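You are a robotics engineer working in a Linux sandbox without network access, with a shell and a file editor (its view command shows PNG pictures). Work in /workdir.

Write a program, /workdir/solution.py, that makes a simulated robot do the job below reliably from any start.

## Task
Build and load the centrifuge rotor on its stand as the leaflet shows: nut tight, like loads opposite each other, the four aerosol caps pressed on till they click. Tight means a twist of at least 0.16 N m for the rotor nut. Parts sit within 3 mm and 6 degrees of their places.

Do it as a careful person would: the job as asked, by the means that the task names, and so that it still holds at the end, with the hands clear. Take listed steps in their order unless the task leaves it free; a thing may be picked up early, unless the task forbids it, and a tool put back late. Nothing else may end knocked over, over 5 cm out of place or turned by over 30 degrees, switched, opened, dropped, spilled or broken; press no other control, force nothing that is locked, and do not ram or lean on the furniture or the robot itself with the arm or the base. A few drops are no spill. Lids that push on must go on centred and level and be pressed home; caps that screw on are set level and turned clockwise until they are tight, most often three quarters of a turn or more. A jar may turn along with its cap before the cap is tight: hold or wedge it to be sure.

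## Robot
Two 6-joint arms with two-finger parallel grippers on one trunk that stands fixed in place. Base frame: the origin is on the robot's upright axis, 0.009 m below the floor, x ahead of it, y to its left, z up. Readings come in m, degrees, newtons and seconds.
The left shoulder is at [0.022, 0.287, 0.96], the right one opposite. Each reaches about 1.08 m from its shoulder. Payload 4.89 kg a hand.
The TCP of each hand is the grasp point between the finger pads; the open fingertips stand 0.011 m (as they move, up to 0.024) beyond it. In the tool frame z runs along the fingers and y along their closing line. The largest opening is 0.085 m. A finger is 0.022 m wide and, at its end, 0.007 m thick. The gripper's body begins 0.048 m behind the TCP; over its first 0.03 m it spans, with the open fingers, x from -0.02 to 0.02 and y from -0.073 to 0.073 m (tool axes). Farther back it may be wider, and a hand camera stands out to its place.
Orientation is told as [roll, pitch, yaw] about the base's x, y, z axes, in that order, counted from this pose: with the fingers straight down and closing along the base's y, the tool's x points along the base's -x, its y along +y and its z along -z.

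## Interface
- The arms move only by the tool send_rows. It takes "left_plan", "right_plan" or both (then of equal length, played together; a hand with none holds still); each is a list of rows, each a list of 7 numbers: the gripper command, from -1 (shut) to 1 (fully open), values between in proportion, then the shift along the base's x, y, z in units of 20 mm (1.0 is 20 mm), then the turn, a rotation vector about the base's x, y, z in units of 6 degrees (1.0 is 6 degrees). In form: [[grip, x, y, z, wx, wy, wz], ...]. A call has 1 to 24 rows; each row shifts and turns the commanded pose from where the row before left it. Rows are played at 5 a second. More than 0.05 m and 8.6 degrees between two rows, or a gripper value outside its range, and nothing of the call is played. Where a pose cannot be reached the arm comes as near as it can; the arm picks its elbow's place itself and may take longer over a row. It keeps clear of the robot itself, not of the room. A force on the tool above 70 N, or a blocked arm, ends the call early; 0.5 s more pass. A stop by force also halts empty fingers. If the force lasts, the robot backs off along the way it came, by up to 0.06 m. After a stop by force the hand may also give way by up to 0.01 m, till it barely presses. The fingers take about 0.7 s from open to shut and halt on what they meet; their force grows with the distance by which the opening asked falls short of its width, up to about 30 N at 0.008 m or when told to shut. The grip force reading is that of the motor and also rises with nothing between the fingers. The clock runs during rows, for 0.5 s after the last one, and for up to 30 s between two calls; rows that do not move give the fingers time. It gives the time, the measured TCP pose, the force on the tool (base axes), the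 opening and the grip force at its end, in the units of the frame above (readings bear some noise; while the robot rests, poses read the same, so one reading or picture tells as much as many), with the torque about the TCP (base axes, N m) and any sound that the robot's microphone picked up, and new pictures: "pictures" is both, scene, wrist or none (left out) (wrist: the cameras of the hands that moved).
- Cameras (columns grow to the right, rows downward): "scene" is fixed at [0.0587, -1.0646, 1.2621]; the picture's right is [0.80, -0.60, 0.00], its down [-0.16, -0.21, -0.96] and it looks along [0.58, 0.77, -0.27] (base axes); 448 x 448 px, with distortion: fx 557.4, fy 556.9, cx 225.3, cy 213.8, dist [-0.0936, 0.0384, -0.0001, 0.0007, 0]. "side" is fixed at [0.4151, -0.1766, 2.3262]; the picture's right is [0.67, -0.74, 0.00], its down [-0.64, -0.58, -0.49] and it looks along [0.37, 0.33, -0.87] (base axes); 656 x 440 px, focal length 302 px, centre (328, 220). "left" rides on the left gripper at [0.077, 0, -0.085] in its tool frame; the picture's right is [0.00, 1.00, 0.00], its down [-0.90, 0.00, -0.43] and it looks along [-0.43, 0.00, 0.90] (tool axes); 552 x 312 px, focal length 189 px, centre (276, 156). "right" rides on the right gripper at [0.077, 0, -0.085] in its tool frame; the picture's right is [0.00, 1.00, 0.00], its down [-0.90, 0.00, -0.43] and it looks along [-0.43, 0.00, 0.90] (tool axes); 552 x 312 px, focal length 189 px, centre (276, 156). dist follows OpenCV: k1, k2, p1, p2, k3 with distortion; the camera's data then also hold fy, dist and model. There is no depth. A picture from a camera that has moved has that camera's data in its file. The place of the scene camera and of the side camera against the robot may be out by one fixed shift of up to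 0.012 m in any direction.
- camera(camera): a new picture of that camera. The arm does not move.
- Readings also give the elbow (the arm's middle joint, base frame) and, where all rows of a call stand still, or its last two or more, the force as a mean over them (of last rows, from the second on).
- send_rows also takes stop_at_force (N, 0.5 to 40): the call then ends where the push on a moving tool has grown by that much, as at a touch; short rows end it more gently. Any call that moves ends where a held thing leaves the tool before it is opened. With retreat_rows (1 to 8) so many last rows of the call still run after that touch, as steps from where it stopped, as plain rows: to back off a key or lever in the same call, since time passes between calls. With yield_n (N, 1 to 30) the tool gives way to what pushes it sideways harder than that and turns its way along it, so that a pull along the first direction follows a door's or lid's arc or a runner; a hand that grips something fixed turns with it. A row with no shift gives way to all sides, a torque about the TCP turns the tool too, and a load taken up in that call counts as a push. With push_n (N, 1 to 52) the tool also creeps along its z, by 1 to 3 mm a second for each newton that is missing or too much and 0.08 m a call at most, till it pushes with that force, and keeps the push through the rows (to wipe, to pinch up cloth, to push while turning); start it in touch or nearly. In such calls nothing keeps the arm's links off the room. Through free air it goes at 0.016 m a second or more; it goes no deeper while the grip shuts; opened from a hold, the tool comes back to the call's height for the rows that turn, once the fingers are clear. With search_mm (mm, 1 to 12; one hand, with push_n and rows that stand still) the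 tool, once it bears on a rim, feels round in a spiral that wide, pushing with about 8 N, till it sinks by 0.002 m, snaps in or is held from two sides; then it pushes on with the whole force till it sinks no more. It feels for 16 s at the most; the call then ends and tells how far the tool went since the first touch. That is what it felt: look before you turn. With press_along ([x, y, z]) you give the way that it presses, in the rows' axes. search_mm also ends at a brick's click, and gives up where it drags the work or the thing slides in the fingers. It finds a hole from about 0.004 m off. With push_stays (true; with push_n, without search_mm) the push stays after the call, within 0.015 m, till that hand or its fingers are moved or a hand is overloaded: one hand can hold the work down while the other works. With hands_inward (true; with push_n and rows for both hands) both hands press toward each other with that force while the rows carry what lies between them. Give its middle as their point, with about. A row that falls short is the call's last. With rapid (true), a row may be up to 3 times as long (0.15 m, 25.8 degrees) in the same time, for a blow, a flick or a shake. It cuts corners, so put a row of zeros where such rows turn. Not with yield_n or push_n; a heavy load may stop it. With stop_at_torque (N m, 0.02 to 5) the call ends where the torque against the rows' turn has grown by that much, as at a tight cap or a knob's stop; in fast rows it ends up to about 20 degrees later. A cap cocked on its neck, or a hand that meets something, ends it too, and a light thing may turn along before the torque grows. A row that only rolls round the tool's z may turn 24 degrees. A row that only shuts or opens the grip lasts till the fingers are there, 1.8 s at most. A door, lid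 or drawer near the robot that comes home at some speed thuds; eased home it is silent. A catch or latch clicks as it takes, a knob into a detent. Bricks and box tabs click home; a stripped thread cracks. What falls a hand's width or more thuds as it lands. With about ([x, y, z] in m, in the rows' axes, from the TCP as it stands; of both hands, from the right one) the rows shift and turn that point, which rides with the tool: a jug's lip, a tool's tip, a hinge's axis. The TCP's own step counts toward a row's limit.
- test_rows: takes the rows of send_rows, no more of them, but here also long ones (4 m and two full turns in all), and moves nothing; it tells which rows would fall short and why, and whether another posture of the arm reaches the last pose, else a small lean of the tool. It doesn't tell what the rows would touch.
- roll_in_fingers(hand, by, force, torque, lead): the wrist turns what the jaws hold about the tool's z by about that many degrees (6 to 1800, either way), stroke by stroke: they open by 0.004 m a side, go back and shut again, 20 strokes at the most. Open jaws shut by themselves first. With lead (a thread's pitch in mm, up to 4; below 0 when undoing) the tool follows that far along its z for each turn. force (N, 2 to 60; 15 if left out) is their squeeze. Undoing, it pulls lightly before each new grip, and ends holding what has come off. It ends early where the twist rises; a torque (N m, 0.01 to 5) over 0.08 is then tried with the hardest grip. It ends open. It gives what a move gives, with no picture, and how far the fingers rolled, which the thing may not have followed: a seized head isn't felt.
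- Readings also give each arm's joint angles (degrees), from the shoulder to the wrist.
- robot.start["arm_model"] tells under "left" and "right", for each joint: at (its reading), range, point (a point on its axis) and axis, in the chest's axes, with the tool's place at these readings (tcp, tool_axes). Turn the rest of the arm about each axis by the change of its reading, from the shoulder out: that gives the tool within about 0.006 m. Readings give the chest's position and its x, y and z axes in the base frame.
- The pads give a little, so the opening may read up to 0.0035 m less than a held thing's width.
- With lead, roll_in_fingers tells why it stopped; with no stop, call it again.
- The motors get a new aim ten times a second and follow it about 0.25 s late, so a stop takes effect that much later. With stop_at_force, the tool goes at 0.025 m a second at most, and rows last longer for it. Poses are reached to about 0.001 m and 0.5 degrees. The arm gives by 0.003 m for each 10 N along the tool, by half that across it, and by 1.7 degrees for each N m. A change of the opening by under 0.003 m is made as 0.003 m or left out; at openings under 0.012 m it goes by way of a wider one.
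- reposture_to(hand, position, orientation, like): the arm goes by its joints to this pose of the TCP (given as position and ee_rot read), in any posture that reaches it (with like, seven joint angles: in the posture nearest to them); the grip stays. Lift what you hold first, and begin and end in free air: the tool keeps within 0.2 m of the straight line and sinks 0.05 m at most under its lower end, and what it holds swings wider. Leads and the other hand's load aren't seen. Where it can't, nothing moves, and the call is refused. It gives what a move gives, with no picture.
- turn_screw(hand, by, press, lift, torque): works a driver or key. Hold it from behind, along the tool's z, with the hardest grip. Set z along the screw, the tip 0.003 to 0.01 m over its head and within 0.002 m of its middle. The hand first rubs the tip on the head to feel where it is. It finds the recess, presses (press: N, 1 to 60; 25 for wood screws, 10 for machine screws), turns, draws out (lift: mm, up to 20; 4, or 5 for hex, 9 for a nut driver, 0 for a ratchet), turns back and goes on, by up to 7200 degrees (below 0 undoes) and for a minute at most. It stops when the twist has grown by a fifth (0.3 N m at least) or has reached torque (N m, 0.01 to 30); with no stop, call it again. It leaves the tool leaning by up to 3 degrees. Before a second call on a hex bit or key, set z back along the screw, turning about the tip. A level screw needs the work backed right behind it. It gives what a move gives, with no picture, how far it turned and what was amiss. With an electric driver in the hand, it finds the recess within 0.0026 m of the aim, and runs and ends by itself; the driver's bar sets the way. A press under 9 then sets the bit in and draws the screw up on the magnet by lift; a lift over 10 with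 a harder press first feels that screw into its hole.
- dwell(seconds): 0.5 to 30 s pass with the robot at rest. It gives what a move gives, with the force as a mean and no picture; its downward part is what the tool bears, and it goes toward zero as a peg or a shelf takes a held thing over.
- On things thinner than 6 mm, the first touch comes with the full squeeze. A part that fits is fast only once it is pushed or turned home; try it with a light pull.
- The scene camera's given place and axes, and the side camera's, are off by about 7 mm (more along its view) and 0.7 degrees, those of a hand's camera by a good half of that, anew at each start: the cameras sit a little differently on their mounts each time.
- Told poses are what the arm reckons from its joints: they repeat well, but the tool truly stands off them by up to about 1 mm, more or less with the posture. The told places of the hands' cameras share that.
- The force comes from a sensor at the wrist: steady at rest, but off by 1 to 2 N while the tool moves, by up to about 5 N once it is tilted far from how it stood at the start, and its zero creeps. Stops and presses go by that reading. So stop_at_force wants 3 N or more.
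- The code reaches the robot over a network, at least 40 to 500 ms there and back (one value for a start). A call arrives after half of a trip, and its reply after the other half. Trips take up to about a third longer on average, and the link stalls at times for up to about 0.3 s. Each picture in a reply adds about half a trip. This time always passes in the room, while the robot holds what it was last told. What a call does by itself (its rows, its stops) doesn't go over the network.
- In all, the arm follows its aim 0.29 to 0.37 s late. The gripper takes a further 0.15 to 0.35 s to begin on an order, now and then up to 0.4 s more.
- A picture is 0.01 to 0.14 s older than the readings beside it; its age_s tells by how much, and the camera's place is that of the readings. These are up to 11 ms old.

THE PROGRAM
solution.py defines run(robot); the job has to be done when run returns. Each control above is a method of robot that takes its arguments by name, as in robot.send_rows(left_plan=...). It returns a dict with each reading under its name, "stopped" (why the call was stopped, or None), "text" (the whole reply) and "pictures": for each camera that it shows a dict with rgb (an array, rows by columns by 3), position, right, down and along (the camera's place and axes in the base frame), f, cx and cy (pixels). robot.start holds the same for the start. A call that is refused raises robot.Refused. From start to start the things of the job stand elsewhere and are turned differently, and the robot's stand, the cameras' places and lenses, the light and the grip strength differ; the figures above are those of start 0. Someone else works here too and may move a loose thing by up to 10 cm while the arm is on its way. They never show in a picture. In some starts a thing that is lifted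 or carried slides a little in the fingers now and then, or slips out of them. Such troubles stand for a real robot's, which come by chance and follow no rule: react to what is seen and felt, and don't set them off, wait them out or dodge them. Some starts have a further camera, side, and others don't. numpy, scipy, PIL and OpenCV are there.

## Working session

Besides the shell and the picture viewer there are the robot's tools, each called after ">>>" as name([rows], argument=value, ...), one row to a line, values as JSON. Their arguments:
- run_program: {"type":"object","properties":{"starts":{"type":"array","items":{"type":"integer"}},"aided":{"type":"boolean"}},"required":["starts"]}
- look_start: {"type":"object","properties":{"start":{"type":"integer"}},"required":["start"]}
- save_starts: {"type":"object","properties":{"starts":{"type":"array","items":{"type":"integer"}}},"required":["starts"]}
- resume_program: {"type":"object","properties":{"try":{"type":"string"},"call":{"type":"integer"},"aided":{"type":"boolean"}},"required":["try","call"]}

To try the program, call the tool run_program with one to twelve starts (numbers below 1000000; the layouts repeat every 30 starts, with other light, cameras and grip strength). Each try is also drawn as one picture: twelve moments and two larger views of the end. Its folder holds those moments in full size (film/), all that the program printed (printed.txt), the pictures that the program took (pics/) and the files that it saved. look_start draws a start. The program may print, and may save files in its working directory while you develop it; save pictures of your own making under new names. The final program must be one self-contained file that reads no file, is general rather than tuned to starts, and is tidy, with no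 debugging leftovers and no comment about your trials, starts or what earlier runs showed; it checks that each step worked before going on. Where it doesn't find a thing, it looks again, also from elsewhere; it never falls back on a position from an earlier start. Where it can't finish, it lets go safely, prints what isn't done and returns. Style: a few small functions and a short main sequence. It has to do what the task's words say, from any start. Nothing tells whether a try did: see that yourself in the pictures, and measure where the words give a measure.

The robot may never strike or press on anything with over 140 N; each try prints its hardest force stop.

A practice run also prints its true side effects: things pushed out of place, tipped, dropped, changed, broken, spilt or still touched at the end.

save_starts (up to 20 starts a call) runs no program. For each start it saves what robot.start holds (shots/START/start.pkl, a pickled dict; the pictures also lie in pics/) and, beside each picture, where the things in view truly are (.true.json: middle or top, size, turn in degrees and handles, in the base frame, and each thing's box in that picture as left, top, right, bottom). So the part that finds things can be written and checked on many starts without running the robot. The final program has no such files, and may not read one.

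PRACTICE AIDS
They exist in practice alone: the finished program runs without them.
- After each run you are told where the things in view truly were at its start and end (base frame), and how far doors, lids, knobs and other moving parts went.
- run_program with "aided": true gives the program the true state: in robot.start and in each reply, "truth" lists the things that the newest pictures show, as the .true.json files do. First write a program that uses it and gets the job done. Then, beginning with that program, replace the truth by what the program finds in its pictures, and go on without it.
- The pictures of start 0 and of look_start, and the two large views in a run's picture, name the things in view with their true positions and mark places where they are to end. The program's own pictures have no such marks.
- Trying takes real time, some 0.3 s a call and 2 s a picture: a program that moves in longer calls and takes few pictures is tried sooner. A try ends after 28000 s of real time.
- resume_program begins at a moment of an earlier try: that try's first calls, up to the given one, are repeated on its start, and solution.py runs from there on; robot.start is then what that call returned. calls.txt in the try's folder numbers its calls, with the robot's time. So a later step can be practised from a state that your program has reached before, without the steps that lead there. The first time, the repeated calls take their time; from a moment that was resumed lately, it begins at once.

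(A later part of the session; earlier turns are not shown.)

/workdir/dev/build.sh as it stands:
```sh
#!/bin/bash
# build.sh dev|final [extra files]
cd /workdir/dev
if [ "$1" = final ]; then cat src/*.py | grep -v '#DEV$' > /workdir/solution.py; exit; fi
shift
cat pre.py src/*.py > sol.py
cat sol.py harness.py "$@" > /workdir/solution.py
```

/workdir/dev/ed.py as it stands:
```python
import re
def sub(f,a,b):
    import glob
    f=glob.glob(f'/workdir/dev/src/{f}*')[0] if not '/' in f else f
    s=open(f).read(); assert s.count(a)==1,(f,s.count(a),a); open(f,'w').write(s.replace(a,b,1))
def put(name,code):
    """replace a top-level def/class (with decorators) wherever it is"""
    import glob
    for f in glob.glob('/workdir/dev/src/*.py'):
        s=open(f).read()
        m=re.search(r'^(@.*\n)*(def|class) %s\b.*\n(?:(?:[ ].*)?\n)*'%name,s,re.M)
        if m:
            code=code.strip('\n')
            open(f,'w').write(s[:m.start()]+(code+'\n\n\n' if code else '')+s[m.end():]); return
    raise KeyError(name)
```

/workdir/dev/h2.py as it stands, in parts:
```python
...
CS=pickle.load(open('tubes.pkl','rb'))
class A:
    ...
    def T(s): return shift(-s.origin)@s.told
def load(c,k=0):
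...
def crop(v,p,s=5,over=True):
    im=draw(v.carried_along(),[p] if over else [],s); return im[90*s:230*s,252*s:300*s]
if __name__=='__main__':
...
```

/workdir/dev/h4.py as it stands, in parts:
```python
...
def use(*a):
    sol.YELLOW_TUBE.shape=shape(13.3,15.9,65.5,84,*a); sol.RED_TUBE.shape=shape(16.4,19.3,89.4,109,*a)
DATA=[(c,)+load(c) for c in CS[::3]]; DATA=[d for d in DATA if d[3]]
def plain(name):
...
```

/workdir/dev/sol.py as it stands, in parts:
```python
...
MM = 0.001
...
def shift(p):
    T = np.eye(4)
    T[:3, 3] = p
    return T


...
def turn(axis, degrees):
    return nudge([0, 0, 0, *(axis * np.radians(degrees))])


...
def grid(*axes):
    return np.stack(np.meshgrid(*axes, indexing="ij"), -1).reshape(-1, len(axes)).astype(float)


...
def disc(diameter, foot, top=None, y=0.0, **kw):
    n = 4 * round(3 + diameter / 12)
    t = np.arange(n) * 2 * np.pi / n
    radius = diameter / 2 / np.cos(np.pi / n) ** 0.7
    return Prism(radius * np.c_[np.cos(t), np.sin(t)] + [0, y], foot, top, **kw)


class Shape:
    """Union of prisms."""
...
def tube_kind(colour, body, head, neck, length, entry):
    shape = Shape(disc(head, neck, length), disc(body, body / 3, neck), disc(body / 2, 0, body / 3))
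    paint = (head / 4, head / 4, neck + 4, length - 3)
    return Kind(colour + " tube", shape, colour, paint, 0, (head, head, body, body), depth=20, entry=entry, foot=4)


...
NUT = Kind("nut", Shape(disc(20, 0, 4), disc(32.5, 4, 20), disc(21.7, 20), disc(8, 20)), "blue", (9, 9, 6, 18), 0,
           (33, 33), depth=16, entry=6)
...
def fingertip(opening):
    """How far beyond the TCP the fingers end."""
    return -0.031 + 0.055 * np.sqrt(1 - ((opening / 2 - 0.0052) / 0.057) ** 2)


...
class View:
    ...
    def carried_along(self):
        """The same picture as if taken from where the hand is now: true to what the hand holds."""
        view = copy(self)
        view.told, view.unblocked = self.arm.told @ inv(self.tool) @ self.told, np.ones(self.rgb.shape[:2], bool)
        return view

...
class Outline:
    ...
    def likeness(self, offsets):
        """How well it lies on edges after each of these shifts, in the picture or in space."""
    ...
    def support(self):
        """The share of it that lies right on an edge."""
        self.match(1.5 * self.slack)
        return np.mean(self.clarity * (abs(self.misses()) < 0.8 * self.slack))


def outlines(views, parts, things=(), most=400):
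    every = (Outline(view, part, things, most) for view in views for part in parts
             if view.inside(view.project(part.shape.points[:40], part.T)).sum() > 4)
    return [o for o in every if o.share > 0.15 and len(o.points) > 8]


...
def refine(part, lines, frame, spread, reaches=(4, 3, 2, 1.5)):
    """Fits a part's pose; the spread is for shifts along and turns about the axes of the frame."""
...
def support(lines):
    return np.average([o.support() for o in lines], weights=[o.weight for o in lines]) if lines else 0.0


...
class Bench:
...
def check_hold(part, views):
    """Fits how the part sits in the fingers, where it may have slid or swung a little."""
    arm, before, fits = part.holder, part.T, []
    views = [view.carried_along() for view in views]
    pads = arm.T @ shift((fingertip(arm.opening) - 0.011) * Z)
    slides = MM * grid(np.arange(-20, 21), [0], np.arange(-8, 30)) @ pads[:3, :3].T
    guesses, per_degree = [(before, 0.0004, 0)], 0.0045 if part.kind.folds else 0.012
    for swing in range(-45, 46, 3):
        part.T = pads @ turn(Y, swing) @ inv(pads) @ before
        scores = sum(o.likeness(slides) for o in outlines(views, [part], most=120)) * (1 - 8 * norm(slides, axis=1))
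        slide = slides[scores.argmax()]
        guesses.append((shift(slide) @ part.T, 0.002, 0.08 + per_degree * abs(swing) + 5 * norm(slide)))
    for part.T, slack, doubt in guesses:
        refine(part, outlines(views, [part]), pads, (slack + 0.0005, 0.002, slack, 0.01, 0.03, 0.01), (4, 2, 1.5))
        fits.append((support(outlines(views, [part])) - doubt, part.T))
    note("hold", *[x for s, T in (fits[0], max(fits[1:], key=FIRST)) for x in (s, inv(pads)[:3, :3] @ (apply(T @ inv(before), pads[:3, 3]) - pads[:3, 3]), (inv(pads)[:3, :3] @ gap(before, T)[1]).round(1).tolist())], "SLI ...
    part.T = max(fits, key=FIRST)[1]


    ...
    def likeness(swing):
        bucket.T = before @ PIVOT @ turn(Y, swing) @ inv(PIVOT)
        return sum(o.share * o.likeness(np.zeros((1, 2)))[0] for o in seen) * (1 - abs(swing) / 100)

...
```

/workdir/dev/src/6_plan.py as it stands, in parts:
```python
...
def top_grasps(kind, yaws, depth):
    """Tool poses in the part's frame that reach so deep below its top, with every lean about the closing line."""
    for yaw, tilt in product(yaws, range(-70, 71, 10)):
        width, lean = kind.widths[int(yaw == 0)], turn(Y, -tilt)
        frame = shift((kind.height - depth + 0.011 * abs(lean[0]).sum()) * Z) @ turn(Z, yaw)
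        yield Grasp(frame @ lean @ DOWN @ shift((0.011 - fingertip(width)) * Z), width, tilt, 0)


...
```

```bash
cd /workdir/dev; cat > h5.py <<'E'
from h4 import *
def fits(part,views):
    arm, before, out = part.holder, part.T, []
    pads = arm.T @ shift((fingertip(arm.opening) - 0.011) * Z)
    slides = MM * grid(np.arange(-20, 21), [0], np.arange(-8, 30)) @ pads[:3, :3].T
    guesses=[(before,0.0004,0,0,0)]
    for swing in range(-30, 31, 3):
        part.T = pads @ turn(Y, swing) @ inv(pads) @ before
        scores = sum(o.likeness(slides) for o in outlines(views, [part], most=120)) * (1 - 8 * norm(slides, axis=1))
        slide = slides[scores.argmax()]
        guesses.append((shift(slide) @ part.T, 0.002, 1,abs(swing),norm(slide)))
    for part.T, slack, *d in guesses:
        refine(part, outlines(views, [part]), pads, (slack + 0.0005, 0.002, slack, 0.01, 0.03, 0.01), (4, 2, 1.5))
        out.append((support(outlines(views, [part])),*d,part.T))
    return out
def job(i):
    c,p,vs,ok=DATA[i]; rng=np.random.default_rng(i); p.shape=p.kind.shape; T=p.T; arm=p.holder; views=[v.carried_along() for v in vs]
    pads=arm.T@shift((fingertip(arm.opening)-0.011)*Z); out=[]
    for sw,sl in ((0,0),(rng.uniform(3,20)*rng.choice([-1,1]),0),(rng.uniform(-12,12),rng.uniform(2,6))):
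        p.T=shift(sl*MM*Z)@pads@turn(Y,sw)@inv(pads)@T
        out.append(np.array([(*f[:4],norm((f[4]-T)[:2,3])*1000,abs(f[4]-T)[2,3]*1000) for f in fits(p,views)]))
    p.T=T; return out
if __name__=='__main__':
    from multiprocessing import Pool
    for a in ((1.5,2,0.3),(1.5,3),(1.5,2.5,0.2),(1.2,2.5,0.2)): use(*a); plain(a)
    use(1.5,2.5,0)
    with Pool(2) as P: F=np.array(P.map(job,range(len(DATA))))
    np.save('/tmp/F.npy',F)
    for d in ((0.08,0.012,5),(0.08,0.0045,5),(0.06,0.0045,5),(0.04,0.003,5),(0.03,0.002,5)):
        k=(F[...,0]-F[...,1:4]@d).argmax(2); e=np.take_along_axis(F[...,4],k[...,None],2)[...,0]
        print(d,'switch',(k>0).mean(0).round(2),'bad>2',(e>2).mean(0).round(3),'>3.5',(e>3.5).mean(0).round(3))
E
time OMP_NUM_THREADS=1 python3 h5.py
```

```text
(1.5, 2, 0.3) red 37 mean [0.14 0.04 0.75] sd [0.67 0.43 0.06] max [1.65 0.98] minsup 0.61
(1.5, 2, 0.3) yellow 78 mean [-0.2  -0.07  0.81] sd [0.59 0.42 0.05] max [1.53 1.12] minsup 0.71
(1.5, 3) red 37 mean [0.23 0.03 0.75] sd [0.6  0.42 0.06] max [2.03 0.99] minsup 0.61
(1.5, 3) yellow 78 mean [-0.07 -0.05  0.8 ] sd [0.57 0.39 0.05] max [1.81 1.03] minsup 0.68
(1.5, 2.5, 0.2) red 37 mean [0.24 0.04 0.75] sd [0.61 0.44 0.06] max [1.86 1.05] minsup 0.62
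(1.5, 2.5, 0.2) yellow 78 mean [-0.14 -0.06  0.81] sd [0.57 0.41 0.05] max [1.63 1.1 ] minsup 0.7
(1.2, 2.5, 0.2) red 37 mean [0.17 0.05 0.75] sd [0.62 0.38 0.06] max [1.71 0.89] minsup 0.61
(1.2, 2.5, 0.2) yellow 78 mean [-0.2  -0.04  0.81] sd [0.58 0.4  0.05] max [1.57 1.04] minsup 0.69
(0.08, 0.012, 5) switch [0.   0.57 0.83] bad>2 [0.    0.461 0.261] >3.5 [0.    0.4   0.209]
(0.08, 0.0045, 5) switch [0.   0.78 0.92] bad>2 [0.    0.217 0.113] >3.5 [0.    0.191 0.061]
(0.06, 0.0045, 5) switch [0.02 0.88 0.95] bad>2 [0.    0.139 0.096] >3.5 [0.    0.122 0.035]
(0.04, 0.003, 5) switch [0.03 0.94 0.97] bad>2 [0.    0.104 0.078] >3.5 [0.    0.087 0.017]
(0.03, 0.002, 5) switch [0.03 0.95 0.98] bad>2 [0.009 0.104 0.061] >3.5 [0.009 0.087 0.017]
real	1m25.075s
user	2m35.624s
sys	0m0.640s
```

```bash
cd /workdir/dev; python3 - <<'E'
import numpy as np
np.set_printoptions(suppress=True,precision=3,linewidth=150)
F=np.load('/tmp/F.npy'); d=(0.04,0.00225,2.5)
S=F[...,0]-F[...,1:4]@d; k=S.argmax(2)
for i in range(len(F)):
  for j in range(3):
    f=F[i,j]
    if f[k[i,j],4]>2.5:
        good=np.where(f[:,4]<1.5)[0]; g=good[S[i,j,good].argmax()] if len(good) else None
        print(i,j,'chosen',f[k[i,j]],'good',None if g is None else f[g])
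E
```

```text
4 1 chosen [ 0.831  1.    18.     0.006  3.034  3.398] good None
10 2 chosen [0.725 1.    6.    0.002 2.961 0.111] good [0.706 1.    9.    0.003 0.705 1.388]
27 1 chosen [ 0.73   0.     0.     0.    16.378  1.963] good [ 0.779  1.    15.     0.     0.623  0.093]
27 2 chosen [ 0.75   1.     3.     0.002 15.781  2.549] good [0.763 1.    9.    0.003 0.532 0.394]
40 1 chosen [ 0.655  1.     6.     0.001 14.805  0.787] good [ 0.666  1.    15.     0.001  0.736  0.359]
42 1 chosen [ 0.67   1.    21.     0.     9.112  0.331] good [ 0.642  1.    15.     0.001  1.181  0.56 ]
46 1 chosen [ 0.651  1.    12.     0.001 10.882  0.35 ] good [ 0.651  1.    21.     0.003  0.312  1.782]
48 1 chosen [0.751 1.    6.    0.    4.256 0.425] good [0.743 1.    9.    0.001 0.431 0.673]
51 2 chosen [0.715 0.    0.    0.    9.98  3.426] good [0.787 1.    9.    0.008 1.261 3.286]
52 0 chosen [ 0.697  1.     9.     0.002 17.187  1.12 ] good [0.631 0.    0.    0.    0.963 0.027]
52 1 chosen [ 0.691  1.     3.     0.001 18.055  0.325] good [ 0.675  1.    12.     0.001  0.096  0.598]
70 1 chosen [ 0.681  0.     0.     0.    16.426  2.097] good [0.732 1.    9.    0.001 0.371 0.764]
75 1 chosen [0.684 0.    0.    0.    7.515 0.606] good [0.702 1.    9.    0.001 0.43  0.699]
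80 1 chosen [ 0.699  1.     6.     0.001 15.263  1.074] good [ 0.689  1.    18.     0.003  0.723  0.238]
84 1 chosen [ 0.712  1.     9.     0.001 12.242  0.936] good [ 0.711  1.    15.     0.     1.04   0.096]
```

```bash
cd /workdir/dev; cat > h6.py <<'E'
from h5 import *
import h4
def shape(body,head,neck,length,thin,up,slim=0):
    lab,band=length-53.5,length-25.2
    return Shape(disc(head,neck,length),disc(body,lab,neck),disc(body,band),disc(body,length-39.4),disc(body-thin,body/3+up,lab),disc(body/3,0,body/3+up))
h4.shape=shape
if __name__=='__main__':
    from multiprocessing import Pool
    use(1.5,2.5,0); plain('bar')
    with Pool(2) as P: F=np.array(P.map(job,range(len(DATA))))
    np.save('/tmp/F2.npy',F)
    for d in ((0.08,0.012,5),(0.08,0.0045,5),(0.06,0.0045,5),(0.04,0.003,5),(0.04,0.00225,2.5),(0.03,0.002,5),(0.02,0.001,2)):
        k=(F[...,0]-F[...,1:4]@d).argmax(2); e=np.take_along_axis(F[...,4],k[...,None],2)[...,0]
        print(d,'switch',(k>0).mean(0).round(2),'bad>2',(e>2).mean(0).round(3),'>3.5',(e>3.5).mean(0).round(3))
E
time OMP_NUM_THREADS=1 python3 h6.py
```

```text
bar red 37 mean [0.22 0.01 0.76] sd [0.61 0.41 0.06] max [1.82 1.06] minsup 0.61
bar yellow 78 mean [-0.15 -0.06  0.79] sd [0.57 0.39 0.05] max [1.71 1.04] minsup 0.68
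(0.08, 0.012, 5) switch [0.   0.58 0.84] bad>2 [0.    0.452 0.209] >3.5 [0.    0.365 0.165]
(0.08, 0.0045, 5) switch [0.   0.82 0.93] bad>2 [0.    0.2   0.113] >3.5 [0.   0.13 0.07]
(0.06, 0.0045, 5) switch [0.   0.86 0.97] bad>2 [0.    0.157 0.078] >3.5 [0.    0.096 0.035]
(0.04, 0.003, 5) switch [0.02 0.93 0.99] bad>2 [0.    0.087 0.052] >3.5 [0.    0.035 0.017]
(0.04, 0.00225, 2.5) switch [0.02 0.94 0.99] bad>2 [0.    0.078 0.052] >3.5 [0.    0.026 0.017]
(0.03, 0.002, 5) switch [0.03 0.94 1.  ] bad>2 [0.    0.078 0.026] >3.5 [0.    0.026 0.009]
(0.02, 0.001, 2) switch [0.05 0.97 1.  ] bad>2 [0.    0.035 0.026] >3.5 [0.    0.009 0.   ]
real	1m25.279s
user	2m37.604s
sys	0m0.622s
```

```bash
cd /workdir/dev; cp -r src src_v7; python3 - <<'E'
from ed import *
sub('2_','''    shape = Shape(disc(head, neck, length), disc(body, body / 3, neck), disc(body / 2, 0, body / 3))
''','''    label, tip = length - 53.5, body / 3 + 2.5
    shape = Shape(disc(head, neck, length), disc(body, label, neck), disc(body, label + 14.1), disc(body, label + 28.3),
                  disc(body - 1.5, tip, label), disc(body / 3, 0, tip))
''')
sub('8_','''    guesses, per_degree = [(before, 0.0004, 0)], 0.0045 if part.kind.folds else 0.012
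''','''    guesses, per_degree = [(before, 0.0004, 0)], 0.012 if part.kind is NUT else 0.0045
''')
sub('8_','''        fits.append((support(outlines(views, [part])) - doubt, part.T))''','''        fits.append((support(outlines(views, [part])) - doubt * (0.4 if part.kind in TUBES else 1), part.T))''')
E
./build.sh dev; grep -B30 "TROUBLE the part slipped" ../runs/02[0-8]*/log.txt | grep -E " plan |TROUBLE the part sl" | awk '/ plan /{p=$0} /TROUBLE/{if (p ~ /tube/) print $1, substr(p,index(p,"plan"),30); p=""}' | cut -c1-100
cat > h7.py <<'E'
from h2 import *
r=[]
cases=[(c,0) for c in CS if not load(c)[2]]+[(c,k) for c in CS for k in range(min(4,len(c['holds']))) if len(c['holds'])>2 and (k or c['run']=='021_80')]
for c,k in cases:
    p,vs,ok=load(c,k)
    if not ok:
        r.append(crop(vs[0],p,4,False)); print(c['run'],c['line']); continue
    print(c['run'],k,end=' '); check_hold(p,vs); r.append(crop(vs[0],p,4))
r+=[r[0]*0]*(-len(r)%8)
cv2.imwrite('/tmp/a.png',np.vstack([np.hstack(r[i:i+8]) for i in range(0,len(r),8)])[...,::-1])
E
sed -i 's/im\[90\*s:230\*s/im[70*s:230*s/' h2.py; python3 h7.py | cut -c1-150
```

```text
../runs/021_start84/log.txt:605s plan yellow tube 3.66 right (1
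../runs/023_start95/log.txt:704s plan yellow tube 3.73 left (16
../runs/024_start98/log.txt:868s plan yellow tube 3.52 right (1
../runs/027_start126/log.txt:872s plan yellow tube 4.1 right (16
../runs/028_start139/log.txt:703s plan yellow tube 3.56 left (16
023_95 713s cpu60 plan yellow tube 6.48 right (16, 40, 0) [733.6 -96.9   6.9] [817.  120.7  49.6] True
023_95 837s cpu64 plan yellow tube 6.28 right (16, 40, 0) [ 801.4 -142.3    6.9] [818.3 120.4  49.8] True
024_98 925s cpu36 plan yellow tube 6.19 right (16, 40, 0) [658.6 -45.    6.9] [ 876.7 -158.2   49.4] True
027_126 1005s cpu43 plan yellow tube 6.39 left (16, 40, 0) [720.    4.3   6.9] [942.8 100.1  49.7] True
028_139 789s cpu76 plan yellow tube 6.18 left (16, 40, 0) [644.5 198.1   6.9] [880.6 197.2  49.6] True
021_76 1 hold 0.552 [1.1 0.6 0.2] [-0.2, -1.0, 0.0] 0.691 [-1.7  0.5  5.5] [-0.2, 3.4, 0.0] SLID
021_76 2 hold 0.501 [1.  0.6 0.1] [-0.1, -0.8, 0.0] 0.65 [0.6 0.4 2.8] [-0.4, 2.0, 0.1] SLID
021_76 3 hold 0.581 [1.  0.4 0.1] [-0.0, -0.3, 0.0] 0.763 [-1.   0.3  4.7] [-0.1, 3.2, 0.0] SLID
021_80 0 hold 0.701 [0.2 0.5 0. ] [-0.2, 0.3, 0.1] 0.68 [ 0.8  0.4 -0.1] [0.0, -4.8, -0.0] 
021_80 1 hold 0.713 [ 0.   0.3 -0. ] [0.1, 0.3, -0.0] 0.664 [ 0.2  0.4 -0.2] [0.1, 0.3, -0.0] 
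021_80 2 hold 0.713 [0.2 0.1 0. ] [0.2, 0.5, -0.1] 0.683 [0.2 0.2 0. ] [0.2, 0.5, -0.1] 
023_95 713s cpu60 plan yellow tube 6.48 right (16, 40, 0) [733.6 -96.9   6.9] [817.  120.7  49.6] True
023_95 713s cpu60 plan yellow tube 6.48 right (16, 40, 0) [733.6 -96.9   6.9] [817.  120.7  49.6] True
023_95 713s cpu60 plan yellow tube 6.48 right (16, 40, 0) [733.6 -96.9   6.9] [817.  120.7  49.6] True
028_137 1 hold 0.586 [-0.9  0.  -0.1] [0.1, 0.8, -0.0] 0.625 [-2.  -0.   1.1] [0.4, 4.2, -0.2] SLID
028_137 2 hold 0.645 [-0.5 -0.1 -0. ] [0.2, 0.3, -0.1] 0.707 [-1.9 -0.1  0.8] [-0.1, 7.1, 0.0] SLID
028_137 3 hold 0.625 [ 0.7 -0.   0.1] [-0.1, 0.8, 0.0] 0.728 [-4.1 -0.   0.5] [-0.1, 15.4, 0.1] SLID
```

View /tmp/a.png

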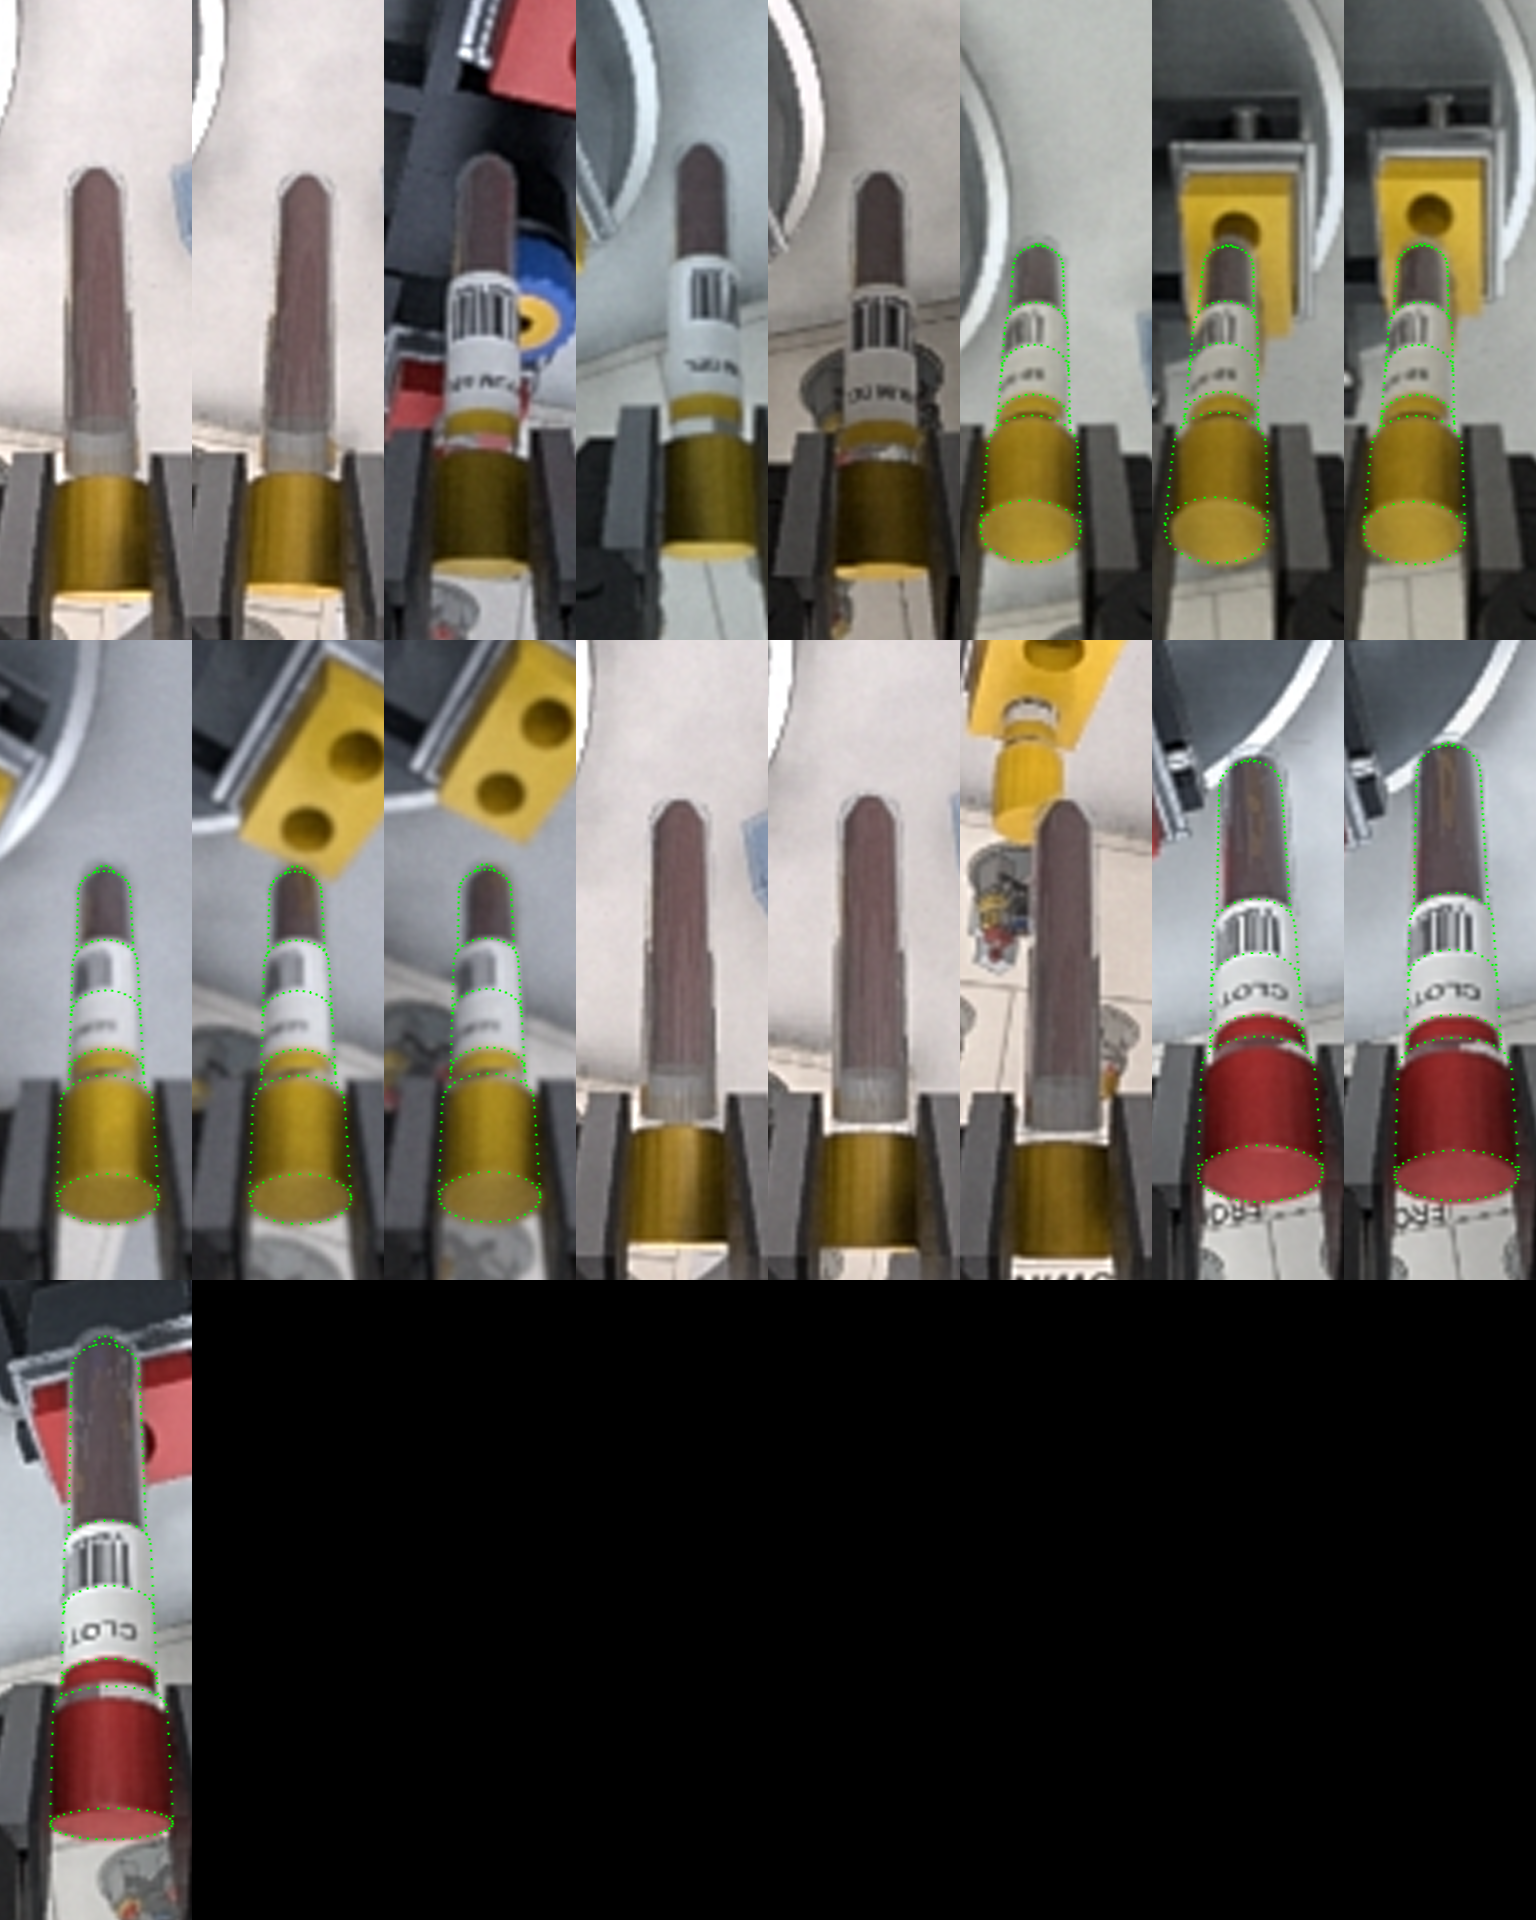

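```bash
cd /workdir/dev; sed -n 1,140p src/6_plan.py | grep -n -A22 "def top_grasps\|def grasps" | head -60; cat > h8.py <<'E'
from h2 import *
r=[]
for c in CS:
  if not load(c)[2]:
    for k in range(min(3,len(c['holds']))):
        p,vs,ok=load(c,k)
        g=[g for g in top_grasps(p.kind,[0],p.kind.depth) if g.tilt==40][0]
        p.local=inv(g.T); r.append(crop(vs[0],p,4))
        print(c['run'],k,end=' '); check_hold(p,vs); r.append(crop(vs[0],p,4)); print('    was',c['holds'][k][1][10:130], [e[10:50] for e in c['ev'][:2]] if not k else '')
r+=[r[0]*0]*(-len(r)%8)
cv2.imwrite('/tmp/a.png',np.vstack([np.hstack(r[i:i+8]) for i in range(0,len(r),8)])[...,::-1])
E
python3 h8.py | cut -c1-230; for r in "023_95 700 720" "024_98 865 925" "027_126 870 1005" "028_139 700 790"; do ./l.sh $r "found\|TROUBLE\|plan" 120; done; python3 m9.py 023_95:704 024_98:868 027_126:872 028_139:703 021_84:605 | cut -c1-130
```

```text
56:def top_grasps(kind, yaws, depth):
57-    """Tool poses in the part's frame that reach so deep below its top, with every lean about the closing line."""
58-    for yaw, tilt in product(yaws, range(-70, 71, 10)):
59-        width, lean = kind.widths[int(yaw == 0)], turn(Y, -tilt)
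60-        frame = shift((kind.height - depth + 0.011 * abs(lean[0]).sum()) * Z) @ turn(Z, yaw)
61-        yield Grasp(frame @ lean @ DOWN @ shift((0.011 - fingertip(width)) * Z), width, tilt, 0)
62-
63-
64-def tip_grasps(kind, yaws):
65-    """The same with the fingertips, from all round: at its top, middle and foot, and end to end."""
66-    levels = [(kind.height - 0.009, kind.widths), *((share * kind.height, kind.widths[-2:]) for share in (0.42, 0.13))]
67-    holds = [(shift(height * Z) @ turn(Z, yaw), widths[int(yaw == 0)]) for height, widths in levels for yaw in yaws]
68-    holds.append((shift(kind.shape.centre) @ turn(X, 90), kind.height))
69-    for (frame, width), tilt in product(holds, range(-160, 181, 20)):
70-        cos, sin = np.cos(np.radians(tilt)), np.sin(np.radians(tilt))
71-        inset = min(0.007, (kind.widths.min() / 2 - 0.0015) / (abs(cos) + abs(sin)))
72-        contact = [np.sign(round(cos * sin, 3)) * (inset - 0.011), 0, fingertip(width) - inset]
73-        yield Grasp(frame @ turn(Y, -tilt) @ DOWN @ inv(shift(contact)), width, tilt, 0.5)
74-
75-
76-@lru_cache(None)
77:def grasps(kind):
78-    """Those grasps in which nothing but the pads touches the part."""
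79-    def fits(grasp):
80-        pads = grid(np.linspace(-0.012, 0.012, 9), np.array([-0.5, 0.5]) * (grasp.width + 0.002),
81-                    fingertip(grasp.width) - np.arange(-0.001, 0.04, 0.003))
82-        centres, radii = hand_balls(grasp.width + 0.003)
83-        return (grasp.width < 0.075 and kind.shape.distance(apply(grasp.T, pads)).min() > 0
84-                and (kind.shape.distance(apply(grasp.T, centres)) > radii - 0.003).all())
85-
86-    yaws = range(0, 90, 15) if kind is CROSS else (0, 90) if kind.folds else (0,)
87-    return [*top_grasps(kind, yaws, kind.depth), *(() if kind is CROSS else filter(fits, tip_grasps(kind, yaws)))]
88-
89-
90-def symmetries(kind):
91-    return np.array([turn(Z, angle) for angle in range(0, 360, 360 // (kind.folds or 24))])
92-
93-
94-def spun(poses, point, degrees):
95-    """The poses after a turn about the upright through a point that is given in their own frame."""
96-    moved = poses @ shift(point)
97-    moved[..., :3, :3] = turn(Z, degrees)[:3, :3] @ moved[..., :3, :3]
98-    return moved @ shift(-point)
99-
023_95 0 hold 0.322 [-0.1  0.6 -0. ] [0.1, -0.0, -0.1] 0.537 [-9.5  0.2  3.5] [0.1, -0.3, -0.1] SLID
    was  hold 0.514 [0.6 0.1 0.1] [-0.0, 0.4, 0.0] 0.548 [-3.  -0.   5.1] [0.3, 0.8, -0.2] SLID [' lowered [-0.1  0.3 52.1] [0.2, 0.1, -0.', ' eased [ 0.4  1.4 50.4] [0.1, -0.3, -0.8']
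023_95 1 hold 0.335 [-0.2 -0.3 -0. ] [0.1, -0.1, -0.0] 0.622 [-12.9   0.4   5.9] [0.1, 5.6, -0.1] SLID
    was  hold 0.574 [-1.1  0.3 -0.2] [-0.0, 0.3, -0.0] 0.598 [-1.4  0.3 -1.8] [-0.0, 4.7, 0.0] SLID 
023_95 2 hold 0.354 [ 0.2 -0.4  0. ] [-0.1, -0.4, 0.1] 0.57 [-9.9  0.2  1.7] [0.1, 3.7, -0.1] SLID
    was  hold 0.695 [-1.1  0.  -0.2] [0.2, -0.2, -0.2] 0.619 [-1.7  0.  -0.5] [0.2, 3.1, -0.2]  
023_95 0 hold 0.373 [ 0.   0.3 -0. ] [-0.0, 0.5, 0.0] 0.488 [-3.8  1.3 -4.6] [-0.3, -15.3, 0.2] SLID
    was  hold 0.586 [0.  0.9 0.1] [-0.1, -0.3, 0.0] 0.593 [-1.   0.9  1.5] [-0.1, -0.2, 0.1] SLID [' lowered [ 0.1 -0.1  0.4] [0.0, -0.2, 0.']
024_98 0 hold 0.475 [0.2 0.2 0. ] [-0.2, -0.8, 0.2] 0.73 [-8.3 -0.3  3.9] [-0.3, -3.4, 0.2] SLID
    was  hold 0.563 [ 0.6 -0.1  0.1] [-0.4, -0.9, 0.3] 0.578 [-1.7 -0.   4.1] [-0.4, -0.9, 0.3] SLID [' lowered [ 0.4  0.4 24.8] [0.1, 0.1, -0.', ' eased [ 2.   0.6 -2.7] [-0.2, -0.4, 1.0']
027_126 0 hold 0.439 [-0.9 -0.8 -0.1] [0.0, 0.1, -0.0] 0.632 [-9.6 -0.   3.4] [-0.2, -1.6, 0.1] SLID
    was 4 hold 0.679 [0.4 0.1 0.2] [-0.2, -0.8, 0.2] 0.638 [-1.5  0.4  2.7] [-0.2, -0.5, 0.1]  ['4 lowered [0.4 0.4 2.1] [-0.1, -0.4, 0.2']
028_139 0 hold 0.362 [-0.7 -0.2 -0.1] [0.0, -0.4, -0.0] 0.591 [-9.  -0.5  2.5] [-0.2, -2.5, 0.1] SLID
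    was  hold 0.611 [-0.3 -0.2  0. ] [0.3, -0.1, -0.3] 0.512 [-1.4 -0.3  1.2] [0.2, 0.2, -0.2]  [' lowered [-0.3 -0.   1.2] [-0.0, 0.0, -0']
tumbled yellow tube [675.  -50.    8.2] 0.691 [698.9 -72.3   9.8]
found yellow tube 0.691 0.869 [698.9 -72.3   9.8] [-976.5 -212.4  -35.4]
rivals yellow tube 0.661 0 0
023_95 13 []
found yellow tube 0.786 1 [ 825.8 -289.3    7.6] [-999.8    0.    17.5]
rivals yellow tube 0.786 0.0422 0
024_98 1 []
found yellow tube 0.751 1 [ 918.4 -120.     7.6] [-999.8    0.    17.5]
rivals yellow tube 0.751 0.112 0
027_126 1 []
found yellow tube 0.743 1 [865.4 -39.3   7.6] [-999.8    0.    17.5]
rivals yellow tube 0.743 0.00541 0
028_139 1 []
found yellow tube 0.933 1 [ 701.2 -354.4   46. ] [   0.    0. 1000.]
rivals yellow tube 0.933 0.935 0
021_84 0 []
```

View /tmp/a.png

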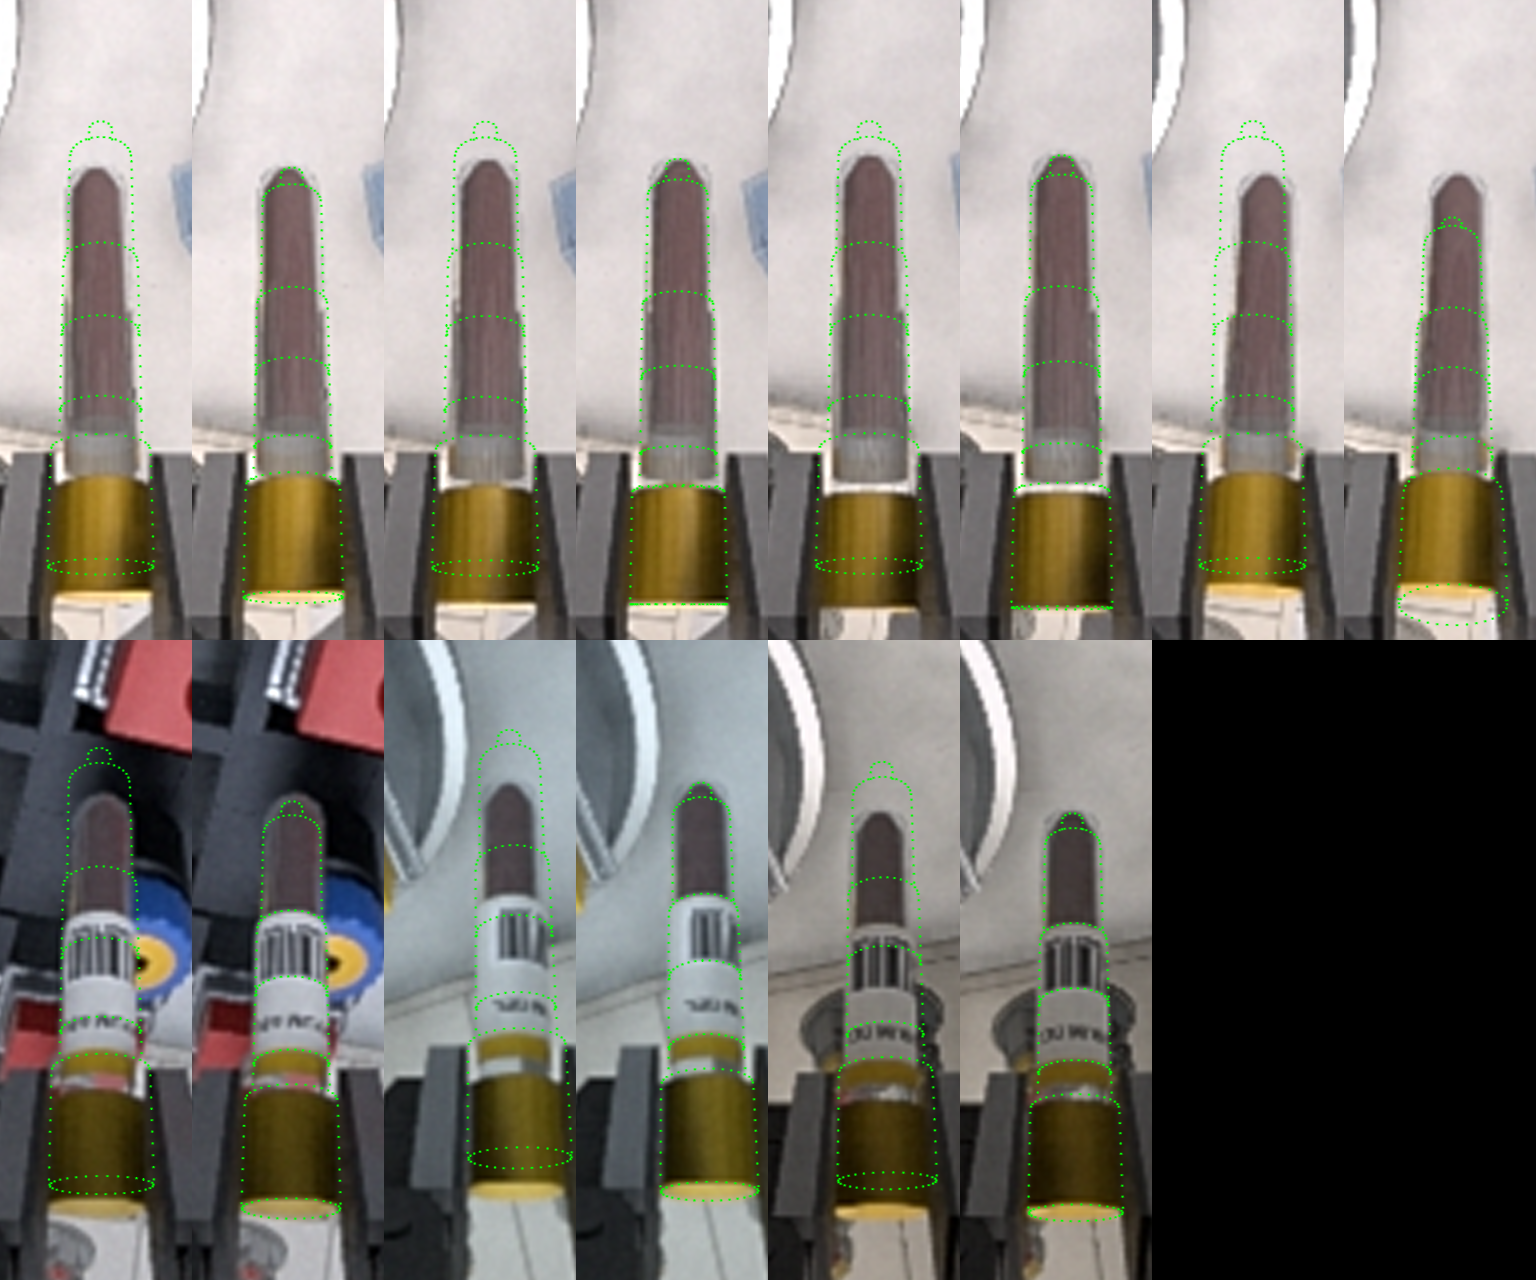

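```bash
cd /workdir/dev; sed -i 's/top_grasps(p.kind,\[0\],p.kind.depth)/tip_grasps(p.kind,[0])/' h8.py; python3 h8.py | cut -c1-200
```

```text
023_95 0 hold 0.606 [0.3 0.2 0.1] [0.1, -0.0, -0.1] 0.566 [-0.2  0.2  0.7] [0.2, 0.1, -0.1] 
    was  hold 0.514 [0.6 0.1 0.1] [-0.0, 0.4, 0.0] 0.548 [-3.  -0.   5.1] [0.3, 0.8, -0.2] SLID [' lowered [-0.1  0.3 52.1] [0.2, 0.1, -0.', ' eased [ 0.4  1.4 50.4] [0.1, -0.3, -0.8']
023_95 1 hold 0.576 [ 0.   0.3 -0. ] [0.2, 0.6, -0.1] 0.635 [-3.4  0.4  1.4] [0.2, 5.8, -0.2] SLID
    was  hold 0.574 [-1.1  0.3 -0.2] [-0.0, 0.3, -0.0] 0.598 [-1.4  0.3 -1.8] [-0.0, 4.7, 0.0] SLID 
023_95 2 hold 0.615 [-0.5  0.3 -0.1] [0.1, -0.6, -0.1] 0.59 [-2.1  0.3 -0.8] [0.1, 0.3, -0.1] 
    was  hold 0.695 [-1.1  0.  -0.2] [0.2, -0.2, -0.2] 0.619 [-1.7  0.  -0.5] [0.2, 3.1, -0.2]  
023_95 0 hold 0.535 [0.3 1.2 0.1] [-0.2, 1.1, 0.1] 0.568 [-5.   1.3  6.5] [-0.2, 8.0, 0.2] SLID
    was  hold 0.586 [0.  0.9 0.1] [-0.1, -0.3, 0.0] 0.593 [-1.   0.9  1.5] [-0.1, -0.2, 0.1] SLID [' lowered [ 0.1 -0.1  0.4] [0.0, -0.2, 0.']
024_98 0 hold 0.711 [ 1.  -0.3  0.2] [-0.3, 0.5, 0.3] 0.738 [ 1.6 -0.3  1.3] [-0.3, -3.0, 0.3] SLID
    was  hold 0.563 [ 0.6 -0.1  0.1] [-0.4, -0.9, 0.3] 0.578 [-1.7 -0.   4.1] [-0.4, -0.9, 0.3] SLID [' lowered [ 0.4  0.4 24.8] [0.1, 0.1, -0.', ' eased [ 2.   0.6 -2.7] [-0.2, -0.4, 1.0']
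027_126 0 hold 0.687 [ 0.4 -0.   0.1] [-0.2, -1.2, 0.1] 0.651 [0.3 0.  0.4] [-0.2, -1.2, 0.1] 
    was 4 hold 0.679 [0.4 0.1 0.2] [-0.2, -0.8, 0.2] 0.638 [-1.5  0.4  2.7] [-0.2, -0.5, 0.1]  ['4 lowered [0.4 0.4 2.1] [-0.1, -0.4, 0.2']
028_139 0 hold 0.648 [ 0.2 -0.4  0. ] [-0.2, -1.3, 0.2] 0.622 [ 0.8 -0.4 -0.3] [-0.2, -2.1, 0.2] 
    was  hold 0.611 [-0.3 -0.2  0. ] [0.3, -0.1, -0.3] 0.512 [-1.4 -0.3  1.2] [0.2, 0.2, -0.2]  [' lowered [-0.3 -0.   1.2] [-0.0, 0.0, -0']
```

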